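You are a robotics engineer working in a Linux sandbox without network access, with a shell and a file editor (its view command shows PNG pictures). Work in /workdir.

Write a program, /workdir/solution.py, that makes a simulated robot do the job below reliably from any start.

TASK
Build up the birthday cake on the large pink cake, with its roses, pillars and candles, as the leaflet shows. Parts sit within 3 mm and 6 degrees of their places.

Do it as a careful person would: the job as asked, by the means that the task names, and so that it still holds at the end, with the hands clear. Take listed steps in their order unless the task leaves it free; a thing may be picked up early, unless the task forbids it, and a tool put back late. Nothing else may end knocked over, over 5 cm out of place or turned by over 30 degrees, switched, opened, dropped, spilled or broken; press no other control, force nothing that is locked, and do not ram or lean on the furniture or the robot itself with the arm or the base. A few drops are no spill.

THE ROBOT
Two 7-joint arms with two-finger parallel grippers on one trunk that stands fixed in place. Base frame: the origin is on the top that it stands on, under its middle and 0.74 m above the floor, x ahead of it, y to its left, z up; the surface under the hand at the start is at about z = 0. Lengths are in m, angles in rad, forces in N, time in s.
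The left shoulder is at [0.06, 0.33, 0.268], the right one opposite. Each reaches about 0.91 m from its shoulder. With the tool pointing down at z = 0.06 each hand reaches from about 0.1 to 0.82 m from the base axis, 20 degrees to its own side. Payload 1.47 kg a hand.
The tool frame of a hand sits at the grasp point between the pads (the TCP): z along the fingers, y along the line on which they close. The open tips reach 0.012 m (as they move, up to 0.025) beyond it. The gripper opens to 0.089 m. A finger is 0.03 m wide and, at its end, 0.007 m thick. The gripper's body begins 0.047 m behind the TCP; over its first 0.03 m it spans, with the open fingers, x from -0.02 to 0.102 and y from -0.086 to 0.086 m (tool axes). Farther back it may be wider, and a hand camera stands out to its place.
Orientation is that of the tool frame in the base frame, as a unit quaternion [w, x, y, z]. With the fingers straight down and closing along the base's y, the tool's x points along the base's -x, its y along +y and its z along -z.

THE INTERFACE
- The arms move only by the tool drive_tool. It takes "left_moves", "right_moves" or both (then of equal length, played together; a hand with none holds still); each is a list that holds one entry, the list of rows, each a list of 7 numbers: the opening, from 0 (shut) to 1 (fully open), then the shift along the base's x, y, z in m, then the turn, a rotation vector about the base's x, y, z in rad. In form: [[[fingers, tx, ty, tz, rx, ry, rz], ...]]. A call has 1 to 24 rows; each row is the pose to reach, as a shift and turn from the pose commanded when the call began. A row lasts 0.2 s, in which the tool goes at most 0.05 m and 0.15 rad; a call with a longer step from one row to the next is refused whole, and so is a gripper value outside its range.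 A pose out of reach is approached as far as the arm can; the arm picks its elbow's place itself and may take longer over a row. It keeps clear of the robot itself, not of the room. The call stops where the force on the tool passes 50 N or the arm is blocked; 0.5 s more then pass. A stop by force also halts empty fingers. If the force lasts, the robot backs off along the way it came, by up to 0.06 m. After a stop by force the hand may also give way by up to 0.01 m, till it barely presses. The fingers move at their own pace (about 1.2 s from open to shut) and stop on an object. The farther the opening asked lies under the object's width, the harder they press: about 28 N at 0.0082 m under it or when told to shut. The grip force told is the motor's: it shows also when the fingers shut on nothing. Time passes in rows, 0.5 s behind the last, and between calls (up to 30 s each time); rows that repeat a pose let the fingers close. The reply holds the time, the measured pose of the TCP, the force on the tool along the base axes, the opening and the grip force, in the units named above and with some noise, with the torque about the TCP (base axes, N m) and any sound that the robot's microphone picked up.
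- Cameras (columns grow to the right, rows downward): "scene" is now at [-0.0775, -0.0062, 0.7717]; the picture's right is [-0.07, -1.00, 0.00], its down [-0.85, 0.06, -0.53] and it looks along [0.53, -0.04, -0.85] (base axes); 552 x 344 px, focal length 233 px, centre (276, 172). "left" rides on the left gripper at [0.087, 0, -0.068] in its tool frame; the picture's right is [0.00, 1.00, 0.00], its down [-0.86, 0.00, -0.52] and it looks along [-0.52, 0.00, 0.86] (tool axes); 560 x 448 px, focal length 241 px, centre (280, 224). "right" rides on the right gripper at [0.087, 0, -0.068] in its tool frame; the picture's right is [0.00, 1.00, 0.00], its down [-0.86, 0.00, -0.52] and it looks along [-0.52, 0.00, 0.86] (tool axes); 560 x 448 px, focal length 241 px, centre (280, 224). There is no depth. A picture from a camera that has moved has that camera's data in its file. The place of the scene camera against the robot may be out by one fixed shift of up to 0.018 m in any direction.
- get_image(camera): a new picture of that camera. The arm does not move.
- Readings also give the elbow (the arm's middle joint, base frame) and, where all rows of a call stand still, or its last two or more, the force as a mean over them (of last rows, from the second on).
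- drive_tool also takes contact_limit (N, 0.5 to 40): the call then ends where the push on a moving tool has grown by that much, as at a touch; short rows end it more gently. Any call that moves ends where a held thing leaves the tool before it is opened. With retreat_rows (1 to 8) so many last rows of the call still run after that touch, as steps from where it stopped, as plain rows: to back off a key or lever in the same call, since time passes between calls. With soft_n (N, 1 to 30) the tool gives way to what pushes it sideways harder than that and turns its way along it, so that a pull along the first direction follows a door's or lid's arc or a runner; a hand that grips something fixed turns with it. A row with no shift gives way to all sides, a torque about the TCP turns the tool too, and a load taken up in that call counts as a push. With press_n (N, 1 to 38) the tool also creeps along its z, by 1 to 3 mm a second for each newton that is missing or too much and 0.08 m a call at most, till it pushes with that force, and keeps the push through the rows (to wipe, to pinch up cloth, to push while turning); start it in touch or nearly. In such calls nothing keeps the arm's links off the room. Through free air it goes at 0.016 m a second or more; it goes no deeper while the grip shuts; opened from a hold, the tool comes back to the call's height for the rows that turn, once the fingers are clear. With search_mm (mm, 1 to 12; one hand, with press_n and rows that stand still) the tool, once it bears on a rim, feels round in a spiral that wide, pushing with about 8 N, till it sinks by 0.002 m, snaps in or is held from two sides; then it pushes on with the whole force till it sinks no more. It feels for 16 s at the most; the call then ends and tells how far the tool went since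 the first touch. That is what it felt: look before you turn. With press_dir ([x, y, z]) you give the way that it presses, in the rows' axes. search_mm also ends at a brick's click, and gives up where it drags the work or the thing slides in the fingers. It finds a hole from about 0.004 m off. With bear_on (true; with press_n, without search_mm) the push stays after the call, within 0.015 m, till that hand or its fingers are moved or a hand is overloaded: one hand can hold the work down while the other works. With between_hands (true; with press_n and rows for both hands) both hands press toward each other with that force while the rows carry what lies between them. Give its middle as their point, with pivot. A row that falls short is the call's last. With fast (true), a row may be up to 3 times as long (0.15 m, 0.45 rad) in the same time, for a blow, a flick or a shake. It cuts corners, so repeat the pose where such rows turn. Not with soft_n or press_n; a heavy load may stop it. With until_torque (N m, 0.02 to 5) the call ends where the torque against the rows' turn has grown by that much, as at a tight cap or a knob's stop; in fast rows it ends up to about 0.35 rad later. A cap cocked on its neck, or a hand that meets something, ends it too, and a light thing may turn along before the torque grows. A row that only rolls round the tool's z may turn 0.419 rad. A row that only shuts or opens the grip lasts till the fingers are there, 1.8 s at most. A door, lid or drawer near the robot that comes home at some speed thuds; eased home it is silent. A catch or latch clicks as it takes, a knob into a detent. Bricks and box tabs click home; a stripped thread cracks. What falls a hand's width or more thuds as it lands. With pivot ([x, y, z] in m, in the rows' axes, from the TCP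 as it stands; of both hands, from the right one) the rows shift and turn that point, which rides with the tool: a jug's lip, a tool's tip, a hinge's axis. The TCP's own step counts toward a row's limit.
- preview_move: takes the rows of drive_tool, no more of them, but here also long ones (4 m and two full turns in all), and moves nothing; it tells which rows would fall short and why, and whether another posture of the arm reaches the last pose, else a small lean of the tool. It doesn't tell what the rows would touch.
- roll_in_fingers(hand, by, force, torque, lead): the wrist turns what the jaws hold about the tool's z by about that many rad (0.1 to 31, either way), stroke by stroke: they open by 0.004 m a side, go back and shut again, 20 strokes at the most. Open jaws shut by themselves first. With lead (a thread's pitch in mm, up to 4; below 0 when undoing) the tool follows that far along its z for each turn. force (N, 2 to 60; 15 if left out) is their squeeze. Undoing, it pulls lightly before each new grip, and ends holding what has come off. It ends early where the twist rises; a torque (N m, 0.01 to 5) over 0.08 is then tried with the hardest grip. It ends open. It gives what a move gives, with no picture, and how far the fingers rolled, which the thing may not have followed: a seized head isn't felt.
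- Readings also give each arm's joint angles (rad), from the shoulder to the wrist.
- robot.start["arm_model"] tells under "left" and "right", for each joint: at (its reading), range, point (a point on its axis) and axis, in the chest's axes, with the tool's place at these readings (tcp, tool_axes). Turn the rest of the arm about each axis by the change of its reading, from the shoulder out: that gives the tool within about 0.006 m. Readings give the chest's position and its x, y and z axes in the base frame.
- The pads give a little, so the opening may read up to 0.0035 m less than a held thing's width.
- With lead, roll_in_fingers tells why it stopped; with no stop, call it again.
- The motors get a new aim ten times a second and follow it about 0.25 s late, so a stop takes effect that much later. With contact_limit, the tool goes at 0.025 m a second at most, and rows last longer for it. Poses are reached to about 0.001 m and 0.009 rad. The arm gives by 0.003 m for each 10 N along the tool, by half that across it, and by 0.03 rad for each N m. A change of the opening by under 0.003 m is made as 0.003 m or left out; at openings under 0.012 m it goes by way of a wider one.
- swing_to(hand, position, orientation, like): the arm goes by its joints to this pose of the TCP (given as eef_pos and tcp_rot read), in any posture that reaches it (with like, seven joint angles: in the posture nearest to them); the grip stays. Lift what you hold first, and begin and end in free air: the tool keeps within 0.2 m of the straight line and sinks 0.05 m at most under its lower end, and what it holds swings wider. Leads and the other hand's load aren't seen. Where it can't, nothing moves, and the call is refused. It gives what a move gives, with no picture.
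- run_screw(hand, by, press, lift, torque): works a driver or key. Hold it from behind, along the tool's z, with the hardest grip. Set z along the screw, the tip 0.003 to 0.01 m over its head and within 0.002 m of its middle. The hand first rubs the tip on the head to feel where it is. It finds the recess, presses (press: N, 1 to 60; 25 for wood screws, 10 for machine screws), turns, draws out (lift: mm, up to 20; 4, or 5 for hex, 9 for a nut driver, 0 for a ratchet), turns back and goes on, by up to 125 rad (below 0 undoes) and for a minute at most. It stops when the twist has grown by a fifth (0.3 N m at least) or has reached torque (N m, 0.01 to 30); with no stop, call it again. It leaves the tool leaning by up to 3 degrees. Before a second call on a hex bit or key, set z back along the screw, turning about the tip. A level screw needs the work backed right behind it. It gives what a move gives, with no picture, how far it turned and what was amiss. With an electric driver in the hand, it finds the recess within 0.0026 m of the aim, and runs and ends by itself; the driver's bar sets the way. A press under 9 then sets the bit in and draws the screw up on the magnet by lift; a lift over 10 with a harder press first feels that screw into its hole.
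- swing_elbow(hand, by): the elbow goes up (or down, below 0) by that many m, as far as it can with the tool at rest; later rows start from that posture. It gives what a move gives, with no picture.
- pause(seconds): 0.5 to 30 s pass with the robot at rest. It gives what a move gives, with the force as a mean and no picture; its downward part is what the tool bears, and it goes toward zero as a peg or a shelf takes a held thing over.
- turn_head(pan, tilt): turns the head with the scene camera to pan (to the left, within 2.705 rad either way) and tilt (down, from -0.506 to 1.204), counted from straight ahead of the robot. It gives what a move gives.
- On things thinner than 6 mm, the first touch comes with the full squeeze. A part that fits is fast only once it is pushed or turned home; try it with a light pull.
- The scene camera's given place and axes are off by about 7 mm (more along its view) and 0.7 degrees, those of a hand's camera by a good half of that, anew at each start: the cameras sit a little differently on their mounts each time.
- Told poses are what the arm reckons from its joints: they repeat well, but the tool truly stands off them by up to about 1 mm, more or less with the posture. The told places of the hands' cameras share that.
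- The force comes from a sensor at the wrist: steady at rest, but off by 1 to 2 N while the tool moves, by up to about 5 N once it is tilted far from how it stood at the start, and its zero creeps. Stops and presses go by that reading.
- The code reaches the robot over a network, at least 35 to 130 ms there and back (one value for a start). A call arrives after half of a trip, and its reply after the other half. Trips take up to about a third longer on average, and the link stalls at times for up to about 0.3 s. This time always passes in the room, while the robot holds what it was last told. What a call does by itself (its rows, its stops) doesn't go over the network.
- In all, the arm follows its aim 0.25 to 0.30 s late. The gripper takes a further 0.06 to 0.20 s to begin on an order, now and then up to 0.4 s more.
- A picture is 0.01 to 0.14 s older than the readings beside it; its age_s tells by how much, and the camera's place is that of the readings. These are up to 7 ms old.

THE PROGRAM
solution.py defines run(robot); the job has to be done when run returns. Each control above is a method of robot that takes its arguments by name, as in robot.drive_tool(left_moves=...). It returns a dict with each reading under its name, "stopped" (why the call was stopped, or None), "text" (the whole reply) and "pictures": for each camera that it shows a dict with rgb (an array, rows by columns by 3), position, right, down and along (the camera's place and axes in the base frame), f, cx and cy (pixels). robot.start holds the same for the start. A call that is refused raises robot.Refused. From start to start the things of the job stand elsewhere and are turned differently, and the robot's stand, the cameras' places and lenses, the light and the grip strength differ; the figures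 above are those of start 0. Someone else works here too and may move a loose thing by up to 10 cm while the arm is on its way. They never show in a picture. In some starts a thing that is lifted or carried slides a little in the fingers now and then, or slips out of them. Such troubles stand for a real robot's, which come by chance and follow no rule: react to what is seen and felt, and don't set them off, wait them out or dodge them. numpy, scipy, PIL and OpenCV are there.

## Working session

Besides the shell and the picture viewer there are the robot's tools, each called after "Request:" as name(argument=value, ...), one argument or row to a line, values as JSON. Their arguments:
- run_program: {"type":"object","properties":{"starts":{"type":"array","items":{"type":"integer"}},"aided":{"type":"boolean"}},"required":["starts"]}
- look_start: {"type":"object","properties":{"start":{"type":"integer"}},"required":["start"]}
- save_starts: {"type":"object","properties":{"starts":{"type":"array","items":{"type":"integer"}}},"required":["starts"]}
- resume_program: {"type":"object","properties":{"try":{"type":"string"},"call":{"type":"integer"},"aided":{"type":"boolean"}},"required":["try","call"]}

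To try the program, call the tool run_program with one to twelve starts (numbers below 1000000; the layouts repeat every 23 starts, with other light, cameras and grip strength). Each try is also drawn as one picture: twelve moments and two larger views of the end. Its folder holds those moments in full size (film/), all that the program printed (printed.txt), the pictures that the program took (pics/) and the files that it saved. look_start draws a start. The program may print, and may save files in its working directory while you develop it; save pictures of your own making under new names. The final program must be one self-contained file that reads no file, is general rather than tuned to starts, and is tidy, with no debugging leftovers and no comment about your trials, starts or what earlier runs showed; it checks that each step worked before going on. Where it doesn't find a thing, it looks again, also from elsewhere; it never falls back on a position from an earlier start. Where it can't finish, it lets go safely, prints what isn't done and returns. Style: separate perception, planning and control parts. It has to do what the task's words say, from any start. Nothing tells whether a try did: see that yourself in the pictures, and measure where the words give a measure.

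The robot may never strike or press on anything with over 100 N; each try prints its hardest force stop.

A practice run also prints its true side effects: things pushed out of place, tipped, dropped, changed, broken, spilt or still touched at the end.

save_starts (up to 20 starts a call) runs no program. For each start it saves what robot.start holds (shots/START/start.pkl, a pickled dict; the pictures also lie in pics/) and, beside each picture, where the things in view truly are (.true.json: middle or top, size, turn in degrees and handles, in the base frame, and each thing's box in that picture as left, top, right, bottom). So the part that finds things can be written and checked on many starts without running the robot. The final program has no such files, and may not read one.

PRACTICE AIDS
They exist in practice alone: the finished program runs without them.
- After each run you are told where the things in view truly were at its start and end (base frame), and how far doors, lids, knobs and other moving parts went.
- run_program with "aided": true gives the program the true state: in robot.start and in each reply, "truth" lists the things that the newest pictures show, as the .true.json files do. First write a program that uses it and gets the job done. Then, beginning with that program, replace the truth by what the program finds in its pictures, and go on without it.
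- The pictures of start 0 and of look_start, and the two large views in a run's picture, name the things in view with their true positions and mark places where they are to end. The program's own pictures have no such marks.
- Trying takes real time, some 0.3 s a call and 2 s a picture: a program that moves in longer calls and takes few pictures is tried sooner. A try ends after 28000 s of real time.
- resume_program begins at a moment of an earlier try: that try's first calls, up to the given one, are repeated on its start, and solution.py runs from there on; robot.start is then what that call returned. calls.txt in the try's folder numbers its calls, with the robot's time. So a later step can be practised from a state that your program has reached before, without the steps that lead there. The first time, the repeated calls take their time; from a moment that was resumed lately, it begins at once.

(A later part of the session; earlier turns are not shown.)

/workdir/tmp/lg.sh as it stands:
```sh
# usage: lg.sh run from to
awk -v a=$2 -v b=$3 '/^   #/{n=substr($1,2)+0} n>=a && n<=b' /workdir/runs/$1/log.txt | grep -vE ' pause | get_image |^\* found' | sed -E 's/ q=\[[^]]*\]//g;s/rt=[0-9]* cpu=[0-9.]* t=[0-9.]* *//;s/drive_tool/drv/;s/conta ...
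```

```bash
cd /workdir; cat src/t_bear.py; bash tmp/lg.sh 020_start18 578 675 170 | grep -vE '^ #[0-9]+ sw' | sed -E 's/right n=.*w=[0-9.]+//;s/as much.*//' | cut -c1-130 | head -70
```

```text
# ======================================================================================
# Control: the small cake
# ======================================================================================

LEAST_WEIGHT = 1.7


class Bearer:
    """Carries the small cake on the fingers of both hands, which touch nothing but its board."""

    def __init__(self, arms, cake, plan):
        self.arms, self.cake, self.way, self.moves = arms, cake, plan.way, plan.moves
        self.holds, self.tare = {}, 0.0

    def mount(self):
        """Brings the cake onto the spike, or else back to where it stood; tells whether it got there."""
        self.approach()
        self.slip_under()
        self.carry(shifted(self.way[0], UP * 14 * MM), 1.2 * MM)
        threaded, aloft = False, shifted(self.way[0], UP * (self.way[-2] - self.way[0])[2, 3])
        if self.weight() > LEAST_WEIGHT:
            self.carry(aloft)
            self.carry(self.way[-2])
            threaded = self.thread()
            if not threaded:
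                self.carry(self.way[-2])
                self.carry(aloft)
                self.carry(shifted(self.way[0], UP * 14 * MM))
        self.set_down(self.way[-1 if threaded else 0])
        return threaded

    def pose(self):
        """Where the hands bear the cake."""
        return blend(*(self.arms.pose(hand) @ hold for hand, hold in self.holds.items()), 0.5)

    def weight(self):
        self.arms.rest()
        return -sum(self.arms.force(hand)[2] for hand in HANDS) - self.tare

    def carry(self, goal, pace=6 * MM):
        self.arms.bear(self.pose(), goal, pace)

    def sink(self, height):
        self.arms.bear(self.pose(), shifted(self.pose(), UP * (height - self.pose()[2, 3])), 0.8 * MM, contact_limit=5)

    def approach(self):
        """Takes both hands to their places beside the cake."""
        for move in self.moves:
            self.arms.grip(move.hand, move.opening)
        for first, second in (self.moves[::-1], self.moves):
            self.arms.go(first.hand, first.tool, first.joints[0])
            with contextlib.suppress(NoWay):
                return self.arms.go(second.hand, second.tool, second.joints[0], may_shift_other=False)
        raise NoWay('no free way for both arms')

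    def slip_under(self):
        """Slides the fingers down beside the cake's board, and then in under its rim."""
        tools = {move.hand: self.cake.pose @ inverse(move.hold) for move in self.moves}
        clear = {hand: outward(tool, self.cake.pose, RIM_SLACK) for hand, tool in tools.items()}
        for back, pace in ((25 * MM, 10 * MM), (0, 3 * MM)):
            if self.arms.slide_all({hand: drawn_back(tool, back) for hand, tool in clear.items()}, pace, 2, contact_limit=5):
                self.arms.slide_all({move.hand: move.tool for move in self.moves}, 10 * MM)
                raise Setback('the fingers met something on their way under the small cake')
        self.tare = self.weight()
        sides = {hand: unit((tool - self.cake.pose)[:3, 3] * [1, 1, 0]) for hand, tool in tools.items()}
        squeezed = {hand: shifted(tools[hand], SQUEEZE * unit(sides[OTHER[hand]] - sides[hand])) for hand in HANDS}
        self.arms.slide_all(squeezed, 1 * MM, 2, contact_limit=14)
        self.holds = {hand: inverse(self.arms.pose(hand)) @ self.cake.pose for hand in HANDS}

    def thread(self):
        """Lowers the cake over the spike's tip. If the tip takes its weight, it has missed, and it tries beside that."""
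        home = self.way[-1]
        tip = home[2, 3] + SMALL_CAKE.entry
        for shift in [np.zeros(3), *(3.5 * MM * circle(6))]:
            for pace in (4 * MM, 1 * MM):
                self.carry(shifted(home, shift + UP * (SMALL_CAKE.entry + 7 * MM)), pace)
            full = self.weight()
            for depth in (2 * MM, 7 * MM, 12 * MM):
                self.sink(tip - depth)
                if self.weight() < full - LEAST_WEIGHT:
                    break
            else:
                return True
            self.carry(shifted(self.pose(), UP * (tip + 7 * MM - self.pose()[2, 3])), 1.2 * MM)
        return False

    def set_down(self, home):
        """Lowers the cake till it stands, and draws the fingers out from under it."""
        self.sink(home[2, 3] - 1 * MM)
        self.cake.place(home)
        clear = {move.hand: outward(self.pose() @ inverse(move.hold), home, RIM_SLACK + 1 * MM) for move in self.moves}
        self.arms.slide_all(clear, 1 * MM, 1)
        self.arms.slide_all({hand: drawn_back(tool, STAND_OFF) for hand, tool in clear.items()}, 8 * MM)


* motion [ 0.3 -0.2 -0. ] 0.1 fit 0.47
* locate small cake at [0.215 0.131 0.065] err [-0.7 -0.4 -0.5] tilt 0/0
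* cradle ['l b-30 t30 w72 c4.1', 'r b30 t30 w86 c2.2']
 #579 drv left n=1 d=[0. 0. 0.] p=[0.1932, 0.1659, 0.208] F=[-0.27, -0.02, -0.39] w=0.0711
 #580 drv 
 #585 drv cl=5 left n=6 d=[ -0.1 -14.6 -25.2] p=[0.2245, 0.2242, 0.0575] F=[-0.38, 0.31, -0.36] w=0.0711 right n=6 d=[ -2.6 14.9 -
 #586 drv cl=5 left n=11 d=[ -2.2 -12.7 -22. ] p=[0.2218, 0.2114, 0.0357] F=[-0.33, 0.24, -0.39] w=0.0711 right n=11 d=[ -1.9 12.2
* weight 0.51 [-0.39 0.33 -0.38] [-0.53 0.24 -0.13]
 #588 drv cl=14 left n=13 d=[ 0.4 -9.8 -0.2] p=[0.2227, 0.2031, 0.0346] F=[-1.1, 7.92, -0.95] w=0.0717 right n=13 d=[-0.9 10.4 -0.
 #589 drv left n=13 d=[ 0. 0. 14.] p=[0.223, 0.2022, 0.0493] F=[-1.0, 3.4, -1.8] w=0.0717 
* weight 3.29 [-0.78 3.34 -1.72] [-0.12 -2.93 -2.08] at [0.216 0.131 0.079] err [-1.5 1.6 1.5] tilt 0/3
 #591 drv left n=14 d=[-0.2 0. 76.3] p=[0.2218, 0.2025, 0.1254] F=[-0.8, 3.4, -1.8] w=0.0717 right n=14 d=[-0.1 0. 76.2] p=[0.227,
 #592 drv left n=14 d=[-0.2 0. 76.3] p=[0.2216, 0.2021, 0.2018] F=[-1.2, 3.8, -1.9] w=0.0717 right n=14 d=[-0.1 0. 76.2] p=[0.2277
 #593 drv left n=18 d=[ 95.5 -30. -0. ] p=[0.3175, 0.1725, 0.2015] F=[-0.5, 3.3, -1.6] w=0.0717 right n=18 d=[ 93.9 -30.1 0.1] p=[
 #594 drv left n=18 d=[ 95.5 -30. -0. ] p=[0.4132, 0.1425, 0.2018] F=[-0.6, 2.9, -1.5] w=0.0711 right n=18 d=[ 93.9 -30.1 0.1] p=[
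 #595 drv left n=18 d=[ 95.5 -30. -0. ] p=[0.5087, 0.1123, 0.2014] F=[-0.4, 2.9, -1.6] w=0.0717 right n=18 d=[ 93.9 -30.1 0.1] p=[
 #596 drv left n=9 d=[ -0.2 -0.1 -30.9] p=[0.5087, 0.1124, 0.1702] F=[-0.9, 3.2, -1.5] w=0.0717 right n=9 d=[ -0.7 -0.1 -31.1] p=[
 #597 drv left n=4 d=[ 0.6 -0.2 0.6] p=[0.5088, 0.1123, 0.1704] F=[-0.8, 3.3, -1.3] w=0.0717 right n=4 d=[ 0.5 -0.2 0.4] p=[0.5091
* weight 3.05 [-0.7 3.08 -1.37] [-0.47 -2.49 -2.19] at [0.499 0.041 0.201] err [-1. 1.4 3.4] tilt 0/7
 #599 drv cl=5 left n=13 d=[ 0. -0. -8.9] p=[0.5082, 0.1112, 0.1629] F=[-1.9, 2.1, -1.3] w=0.0717 right n=13 d=[ 0. -0. -8.9] p=[0
* weight 2.08 [-1.82 2.13 -1.3 ] [ 0.78 -1.68 -1.29] at [0.499 0.041 0.194] err [2. 7.1 8.8] tilt 0/17
 #601 drv cl=5 left n=9 d=[-0. -0. -6.3] p=[0.5087, 0.1116, 0.1562] F=[-1.5, 1.8, -0.9] w=0.0717 right n=9 d=[-0. -0. -6.3] p=[0.5
* weight 2.03 [-1.24 1.21 -1.3 ] [ 0.42 -1.16 -1.24] at [0.499 0.041 0.187] err [1. 6.2 6.9] tilt 0/11
 #603 drv cl=5 left n=7 d=[-0. 0. -4.4] p=[0.5085, 0.1119, 0.1517] F=[-2.5, 2.6, -1.1] w=0.0717 right n=7 d=[-0. -0. -4.4] p=[0.51
* weight 0.31 [-2.6 2.6 -1.18] [ 1.46 -2.63 0.36] at [0.5 0.041 0.183] err [1.7 4.8 5.4] tilt 0/10
 #605 drv left n=17 d=[ 0. 0. 18.1] p=[0.5088, 0.1118, 0.17] F=[-0.5, 1.5, -0.6] w=0.0717 
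 #606 drv left n=4 d=[ 3.7 -0.4 0.5] p=[0.5125, 0.1109, 0.1708] F=[-0.6, 1.2, -1.5] w=0.0711 right n=4 d=[ 3.9 -0.4 0.7] p=[0.5131
 #607 drv left n=4 d=[-0.5 0.1 -0.2] p=[0.5125, 0.111, 0.1706] F=[-0.4, 0.8, -1.6] w=0.0711 
* weight 1.21 [-0.41 0.79 -1.66] [-0.32 0.28 -0.06] at [0.503 0.041 0.201] err [-0.1 13.8 20.5] tilt 0/13
 #609 drv cl=5 left n=13 d=[ 0. 0. -9.] p=[0.5122, 0.1115, 0.1617] F=[-0.7, 0.6, -1.4] w=0.0711 right n=13 d=[ 0. 0. -9.] p=[0.512
* weight -1.49 [-0.77 0.64 -1.13] [-0.99 -0.03 2.11] at [0.502 0.041 0.193] err [-0.6 12.9 19.2] tilt 0/6
 #611 drv left n=8 d=[0. 0. 8.3] p=[0.5125, 0.1114, 0.1699] F=[-0.5, 0.1, -0.3] w=0.0711 
 #612 drv left n=4 d=[-2. 2.9 0.5] p=[0.5099, 0.1137, 0.1698] F=[0.0, 0.1, -0.3] w=0.0711 
 #613 drv left n=4 d=[0.5 0.5 0. ] p=[0.5102, 0.1148, 0.1697] F=[-0.5, -0.2, -0.2] w=0.0711 
* weight 0.0 [-0.32 0.09 -0.36] [-0.37 0.21 -0.15] at [0.501 0.044 0.201] err [-2.4 15.5 27.3] tilt 0/6
 #615 drv cl=5 left n=13 d=[ 0. 0. -8.8] p=[0.5108, 0.1148, 0.1617] F=[-0.7, 0.1, -0.4] w=0.0711 right n=13 d=[ 0. -0. -8.8] p=[0.
* weight -3.53 [-0.42 0.28 -0.23] [-1.38 0.24 3.25] at [0.501 0.044 0.194] err [-0.7 13.5 20.5] tilt 0/4
 #617 drv left n=8 d=[-0. 0. 8.] p=[0.5109, 0.115, 0.1697] F=[-0.5, 0.2, -0.5] w=0.0711 
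 #618 drv left n=4 d=[-3.8 -0.3 1. ] p=[0.507, 0.1142, 0.1703] F=[-0.5, 0.0, -0.4] w=0.0711 
 #619 drv left n=4 d=[0.1 0.1 0.1] p=[0.5069, 0.1142, 0.1702] F=[-0.2, 0.3, -0.3] w=0.0711 
* weight -0.11 [-0.26 0.12 -0.3 ] [-0.67 0.22 -0.1 ] at [0.497 0.044 0.201] err [-4.8 13.9 27.3] tilt 0/6
 #621 drv cl=5 left n=13 d=[ 0. 0. -8.8] p=[0.5071, 0.1145, 0.1635] F=[0.1, 0.5, 3.2] w=0.0717 right n=13 d=[ 0. -0. -8.8] p=[0.50
* weight -5.99 [0.03 0.57 3.08] [-0.49 -0.45 2.4 ] at [0.497 0.044 0.194] err [-6.6 13.9 21.4] tilt 0/8
 #623 drv left n=7 d=[-0. 0. 7.1] p=[0.507, 0.1144, 0.1691] F=[-0.4, 0.2, -0.5] w=0.0711 
 #624 drv left n=4 d=[-1.5 -3.1 1.6] p=[0.5056, 0.1115, 0.171] F=[-0.4, 0.4, -0.4] w=0.0711 right n=4 d=[-1.5 -3.1 1.6] p=[0.5061,
 #625 drv left n=4 d=[-0.3 -0.2 -0.5] p=[0.5058, 0.1113, 0.1699] F=[0.1, 0.2, -0.5] w=0.0711 right n=4 d=[-0.3 -0.2 -0.5] p=[0.506
* weight 0.19 [-0.28 0.33 -0.5 ] [-0.58 0.16 -0.2 ] at [0.496 0.041 0.202] err [-7. 11.1 27.6] tilt 0/6
 #627 drv cl=5 left n=13 d=[ 0. 0. -9.1] p=[0.5054, 0.1111, 0.1649] F=[-0.1, 0.8, 1.1] w=0.0717 right n=13 d=[ 0. -0. -9.1] p=[0.5
* weight -1.04 [-0.1 0.62 1.04] [-0.5 0.08 -0.51] at [0.496 0.041 0.195] err [-9.1 11. 22.4] tilt 0/8
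 #629 drv cl=5 left n=11 d=[ 0. -0. -7.8] p=[0.5059, 0.1116, 0.1643] F=[0.1, 1.0, 1.6] w=0.0717 right n=11 d=[ 0. -0. -7.8] p=[0.5
* weight -2.14 [0.22 0.62 1.51] [-0.64 0.13 0.12] at [0.496 0.041 0.194] err [-9. 12. 22.2] tilt 0/9
 #631 drv left n=8 d=[-0. 0. 7.3] p=[0.5049, 0.1107, 0.1705] F=[-0.4, 0.2, -0.3] w=0.0711 
 #632 drv left n=4 d=[ 1.9 -2.6 0.9] p=[0.507, 0.1088, 0.1719] F=[-0.6, 0.3, -0.3] w=0.0711 right n=4 d=[ 1.6 -2.6 0.8] p=[0.5072,
 #633 drv left n=4 d=[ 0.1 -0.4 -0.3] p=[0.507, 0.1088, 0.1719] F=[-0.7, 0.4, -0.5] w=0.0711 right n=4 d=[-0.1 -0.4 -0.3] p=[0.507
* weight 0.11 [-0.55 0.29 -0.34] [-0.49 0.37 -0.28] at [0.497 0.038 0.202] err [-5.7 8.2 27.7] tilt 0/6
 #635 drv cl=5 left n=13 d=[-0. -0. -9.2] p=[0.5075, 0.1077, 0.1682] F=[-0.5, 0.5, 1.0] w=0.0717 right n=13 d=[-0. -0. -9.2] p=[0.
* weight -0.52 [-0.4 0.55 0.52] [-0.52 0.1 -0.51] at [0.498 0.038 0.197] err [-3.4 8.8 24.3] tilt 0/7
 #637 drv cl=5 left n=14 d=[ 0. 0. -9.8] p=[0.5077, 0.1078, 0.1678] F=[-0.2, 0.9, 1.3] w=0.0717 right n=14 d=[ 0. -0. -9.8] p=[0.5
* weight -1.31 [-0.45 1.07 0.91] [-0.07 -0.2 -0.11] at [0.497 0.038 0.196] err [-3.5 9.8 22.8] tilt 0/8
 #639 drv cl=5 left n=18 d=[ 0. -0. -13.3] p=[0.5071, 0.1079, 0.1667] F=[-0.6, 1.2, 3.2] w=0.0717 right n=18 d=[ 0. -0. -13.3] p=[
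* weight -5.27 [-0.63 1.06 3.26] [-0.36 -0.23 1.5 ] at [0.498 0.038 0.194] err [-4.5 8.7 22.5] tilt 0/8
 #641 drv left n=7 d=[0. 0. 7.] p=[0.5069, 0.1087, 0.1727] F=[-0.6, 0.1, -0.6] w=0.0711 
 #642 drv left n=4 d=[ 3.9 -0. 1.2] p=[0.5108, 0.1084, 0.1735] F=[-0.5, 0.4, -0.2] w=0.0711 
 #643 drv left n=4 d=[0.3 0. 0.3] p=[0.5117, 0.1082, 0.1734] F=[-0.5, 0.2, -0.1] w=0.0711 
* weight 0.12 [-0.5 0.29 -0.33] [-0.56 0.09 -0.3 ] at [0.502 0.038 0.201] err [ 1.6 7.9 27.4] tilt 0/6
 #645 drv cl=5 left n=13 d=[ 0. 0. -8.9] p=[0.5115, 0.1088, 0.1691] F=[-0.9, 1.1, 0.7] w=0.0717 right n=13 d=[ 0. 0. -8.9] p=[0.51
* weight -0.81 [-0.57 0.79 0.25] [-0.37 0.21 0.05] at [0.501 0.038 0.196] err [ 2.2 9.1 23.1] tilt 0/7
 #647 drv cl=5 left n=12 d=[ 0. 0. -8.6] p=[0.5114, 0.1086, 0.1687] F=[-0.5, 0.9, 0.7] w=0.0717 right n=12 d=[ 0. -0. -8.6] p=[0.5
* weight -1.22 [-0.77 0.97 0.65] [-0.12 -0.46 0.06] at [0.501 0.038 0.196] err [ 3.3 8.9 22.6] tilt 0/8
 #649 drv cl=5 left n=18 d=[ 0. 0. -13.1] p=[0.5114, 0.1086, 0.1677] F=[-0.4, 1.2, 1.7] w=0.0717 right n=18 d=[ 0. -0. -13.1] p=[0
```

```bash
cd /workdir; cat src/o_cradle.py; for r in runs/018_start3 runs/019_start1[348] runs/020_start*; do echo -n "${r:5} "; grep -E '^\* (cradle|weight)' $r/log.txt | head -7 | sed -E 's/\* cradle //;s/\* weight ([-0-9.]+) \[ *([-0-9.]+) +([-0-9.]+) .*err \[ *(.*)\] tilt 0\/([0-9]+)/| \1 y\3 [\4] T\5/;s/\* weight.*//;s/ +/ /g' | tr '\n' ' ' | sed "s/'//g;s/ b-\?30 t30//g"; echo; done | cut -c1-260
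```

```text
# ======================================================================================
# Planning: carrying the small cake
# ======================================================================================

SQUEEZE, RIM_SLACK, UNDER_RIM = 7 * MM, 3 * MM, 25.5 * MM
SIDES = 72
Cradle = collections.namedtuple('Cradle', 'cost way moves')
Cradle.__doc__ = """The poses through which the small cake is carried, and each hand's move for that."""


def cradle_holds():
    """Ways to touch the cake's board with two open fingers that slant under its rim: holds, openings and costs."""
    lean, opening, flip = grid(np.radians([24, 30, 36, 42]), np.array([55, 72, 86]) * MM, [0, np.pi]).T
    axes = about(1, np.pi + lean)
    beyond = (UNDER_RIM - 2 * PAD_HALF_WIDTH * np.sin(lean)) / np.cos(lean)
    rim = np.c_[np.sqrt(SMALL_CAKE.radius ** 2 - opening ** 2 / 4), 0 * lean, 0 * lean - SMALL_CAKE.length]
    origins = rim - axes[..., 0] * PAD_HALF_WIDTH - axes[..., 2] * (finger_reach(opening) - beyond)[:, None]
    tools = frame(axes @ about(2, flip), origins)
    return inverse(tools) @ upright((0, 0, 0)), opening, 40 * (lean - np.radians(30)) ** 2 + 0.3 * (opening < 0.07)


def widest_gap(openings, askew):
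    """The widest angle between the four fingers round the rim, with the hands that far from being opposite."""
    return np.pi + abs(askew) - np.arcsin(np.array(openings) / 2 / SMALL_CAKE.radius).sum()


def outward(tools, cakes, distance):
    """The tool poses, moved level and away from the cake's axis."""
    return shifted(tools, unit((tools - cakes)[..., :3, 3] * [1, 1, 0]) * distance)


def way_between(start, goal):
    """The small cake's poses from its stand, up, across and down onto the spike."""
    height = goal[2, 3] + SMALL_CAKE.entry + UNDER_RIM + 12 * MM
    shares = np.r_[np.zeros(4), np.linspace(0, 1, 7), 1]
    origins = start[:3, 3] + np.outer(shares, (goal - start)[:3, 3])
    origins[:-1, 2] = np.r_[np.linspace(start[2, 3], height, 5), np.full(6, height)]
    turn = wrap(azimuth_of(goal[:3, 0]) - azimuth_of(start[:3, 0]))
    return upright(origins, azimuth_of(start[:3, 0]) + shares * turn)


def bearers(handling, hand, small, way, sides, ignore):
    """For each side of the cake (a turn about its axis), the moves in which the hand can bear it along the way."""
    holds, openings, costs = cradle_holds()
    number, side = grid(range(len(holds)), range(len(sides))).T
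    holds = holds[number] @ sides[side]
    tools = way @ inverse(holds)[:, None]
    clear = [outward(tools[:, end], way[end], RIM_SLACK) for end in (0, -1)]
    paths = np.concatenate([backed(clear[0], [STAND_OFF, 0]), tools[:, 1:], backed(clear[1], [0, STAND_OFF])], 1)
    reached = np.unique(handling.planner.tracks(hand, paths)[0])
    moves = collections.defaultdict(list)
    for i, joints, extra in zip(*handling.rate(hand, paths[reached], openings[number[reached]], ignore)):
        i = reached[i]
        room = handling.planner.clearance(hand, joints, hand_balls(WIDEST)[-1:], None, ignore).min()
        if room > 0:
            cost = costs[number[i]] + extra + 2 * ramp(room, 20 * MM, 0) + handling.planner.random.normal(0, handling.whim)
            moves[side[i]].append(Move(cost, hand, holds[i], openings[number[i]], paths[i, 0], joints))
    return moves


def plan_cradle(handling, small, seat, ignore=()):
    """The cheapest way for both hands to carry the small cake to its seat, with its holes over the pillars; or None."""
    planner, plans = handling.planner, []
    for goal in seat.pose @ spins(4):
        way = way_between(small.pose, goal)
        turn = abs(wrap(azimuth_of(goal[:3, 0]) - azimuth_of(small.pose[:3, 0])))
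        if turn < 1.7:
            left, right = (bearers(handling, hand, small, way, spins(SIDES), [small, *ignore]) for hand in HANDS)
            for (side, lefts), (facing, rights) in itertools.product(left.items(), right.items()):
                askew = wrap(2 * np.pi * (side - facing) / SIDES + np.pi)
                for a, b in itertools.product(lefts, rights) if abs(askew) < 0.9 else ():
                    gap = widest_gap([a.opening, b.opening], askew)
                    if gap < np.radians(156):
                        cost = a.cost + b.cost + 0.5 * turn + 4 * ramp(gap, np.radians(115), np.radians(156)) ** 2
                        plans.append(Cradle(cost + askew ** 2, way, (a, b)))
    for plan in sorted(plans, key=lambda plan: plan.cost)[:400]:
        balls = [[planner.occupied(move.hand, joints, hand_balls(move.opening)) for joints in move.joints[1::3]]
                 for move in plan.moves]
        if all(planner.apart(a[None, :, :3], a[:, 3], b) > ROUTE_GAP for a, b in zip(*balls)):
            return plan
    return None


018_start3 [l w55 c3.3, r b-36 t36 w86 c3.0]  | 3.64 y1.6 [-0.2 1.7 1.9] T1 | 3.27 y2.42 [-0.1 0.5 4.2] T2 | 3.36 y2.07 [-0.6 1.4 4.4] T3 | 3.12 y0.98 [-0.7 0.5 4.5] T2 | 3.29 y1.9 [-0.2 0.7 4.5] T2 
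019_start13 [l w86 c3.7, r w86 c2.9]  | 3.38 y4.09 [2.4 0.4 0.8] T1 | 2.72 y4.21 [2.6 0.3 1.7] T0 | 2.49 y4.23 [2.5 1.1 2.3] T0 | 1.99 y4.4 [2.6 0.9 2. ] T0 | 2.72 y3.71 [2.4 0.2 2. ] T1 
019_start14 [l b24 t24 w86 c3.2, r w86 c2.2]  | 3.21 y2.43 [1.8 0.3 1.8] T0 | 3.15 y2.19 [1.9 -0.3 3.6] T2 | 2.9 y2.45 [2.3 -0. 4.1] T2 | 3.43 y2.21 [2. 0.3 4.3] T2 | 2.83 y2.23 [2.1 -0.1 4.4] T2 
019_start18 [l w72 c3.6, r w86 c2.2]  | 3.83 y3.56 [-1. 1.5 1. ] T1 | 3.41 y3.43 [-1.4 1.1 0.5] T2 | 3.3 y3.02 [-1.2 1.3 0.6] T2 | 3.26 y2.94 [-0.9 0.4 0.7] T2 | 3.52 y3.21 [-1.7 0.8 0.6] T2 
020_start10 [l b24 t24 w86 c2.1, r b24 t24 w86 c2.1]  | 3.61 y-0.55 [-0.6 -1.8 2.2] T1 | 3.51 y-0.51 [-1.4 -2.6 3.8] T1 | 3.14 y-0.52 [-0.4 -2.1 3. ] T1 | 2.25 y-1.19 [-1. -2. 3.5] T0 | 3.11 y-0.21 [-1.2 -1.7 4.2] T1 
020_start12 
020_start15 [l w72 c3.9, r w86 c2.2]  | 3.58 y2.39 [-0.4 0.3 0.2] T0 | 3.39 y2.47 [-1. 1.1 -0.2] T2 | 3.39 y3.09 [-1.2 1. 0.2] T2 | 3.28 y2.71 [-0.9 0.2 0.7] T2 | 3.47 y2.08 [-1.3 0.2 0.6] T2 
020_start16 [l w55 c3.7, r w86 c2.2]  | 3.63 y3.13 [0.5 0.6 1. ] T0 | 3.32 y3.1 [0.7 0.3 3.2] T0 | 3.41 y3.13 [0.4 0.4 3.3] T1 | 3.17 y2.86 [0.7 0.6 3.2] T1 | 3.2 y3.03 [1.2 0.6 2.5] T1 
020_start17 [l b-24 t24 w86 c3.7, r b-36 t36 w86 c3.1]  | 3.19 y3.74 [1.5 1.4 0.9] T1 | 3.09 y2.59 [1.9 1.1 2.5] T0 | 3.37 y3.22 [1.4 1.3 3.1] T0 | 3.02 y2.85 [1.3 0.3 2.4] T1 | 2.8 y2.58 [1.2 0.2 3.1] T1 
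020_start18 [l w72 c4.1, r w86 c2.2]  | 3.29 y3.34 [-1.5 1.6 1.5] T3 | 3.05 y3.08 [-1. 1.4 3.4] T7 | 2.08 y2.13 [2. 7.1 8.8] T17 | 2.03 y1.21 [1. 6.2 6.9] T11 | 0.31 y2.6 [1.7 4.8 5.4] T10 
020_start19 [l w86 c1.6, r b-36 t36 w55 c5.0]  | 3.33 y2.56 [-1.3 0.7 1.9] T1 | 3.06 y3.27 [-0.3 -0. 3.6] T4 | 2.88 y2.64 [-0. 0.2 3.2] T4 | 2.84 y3.34 [-0.4 0.2 3.8] T4 | 2.74 y3.58 [-0.7 0.1 4. ] T4 
020_start2 [l w86 c1.6, r w72 c2.5]  | 3.52 y2.84 [0.7 -0.6 0.1] T1 | 3.27 y1.59 [0.6 -0.7 0.8] T5 | 3.41 y2.37 [1. -0.7 1.1] T6 | 2.34 y2.11 [0.4 -0.5 0.4] T7 | 3.37 y1.55 [0.7 0.1 0.2] T7 
020_start4 [l w86 c1.6, r w72 c3.5]  | 3.35 y2.2 [-0.4 0.4 0.9] T1 | 3.45 y1.62 [-0.6 -0.4 1.1] T5 | 2.82 y1.52 [-0.4 -0.3 1.1] T5 | 3.14 y1.3 [-0.6 -0.2 0.4] T5 | 3.24 y1.66 [-0.8 -0. 0.7] T5 
020_start5 [l w55 c3.6, r b-36 t36 w86 c3.1]  | 3.58 y2.57 [-1.1 0.6 0.6] T0 | 2.84 y2.41 [-0.6 1.4 1.7] T2 | 3.23 y1.98 [-0.2 1.1 1.6] T2 | 2.14 y1.9 [-0.6 0.6 1.8] T2 | 3.51 y1.8 [-0.5 1.4 1.5] T3 
020_start8 [l w55 c3.6, r w86 c2.2]  | 3.37 y0.61 [-0.9 1.1 1.1] T1 | 3.01 y1.85 [0.3 0.7 6.5] T3 | 2.77 y0.99 [0.2 1.4 6.6] T3 | 3.32 y1.74 [0.1 1.2 6.4] T3 | 3.23 y1.02 [-0. 1.4 6.3] T3 
020_start9 [l w55 c3.6, r w86 c2.2]  | 3.56 y2.79 [0.5 1.2 0.9] T0 | 3.27 y2.81 [0.6 0.9 3.6] T2 | 3.14 y2.94 [0.3 1.1 4. ] T2 | 2.95 y2.79 [0.7 1.1 3.9] T2 | 2.89 y2.7 [0.5 2. 4.2] T2 
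```

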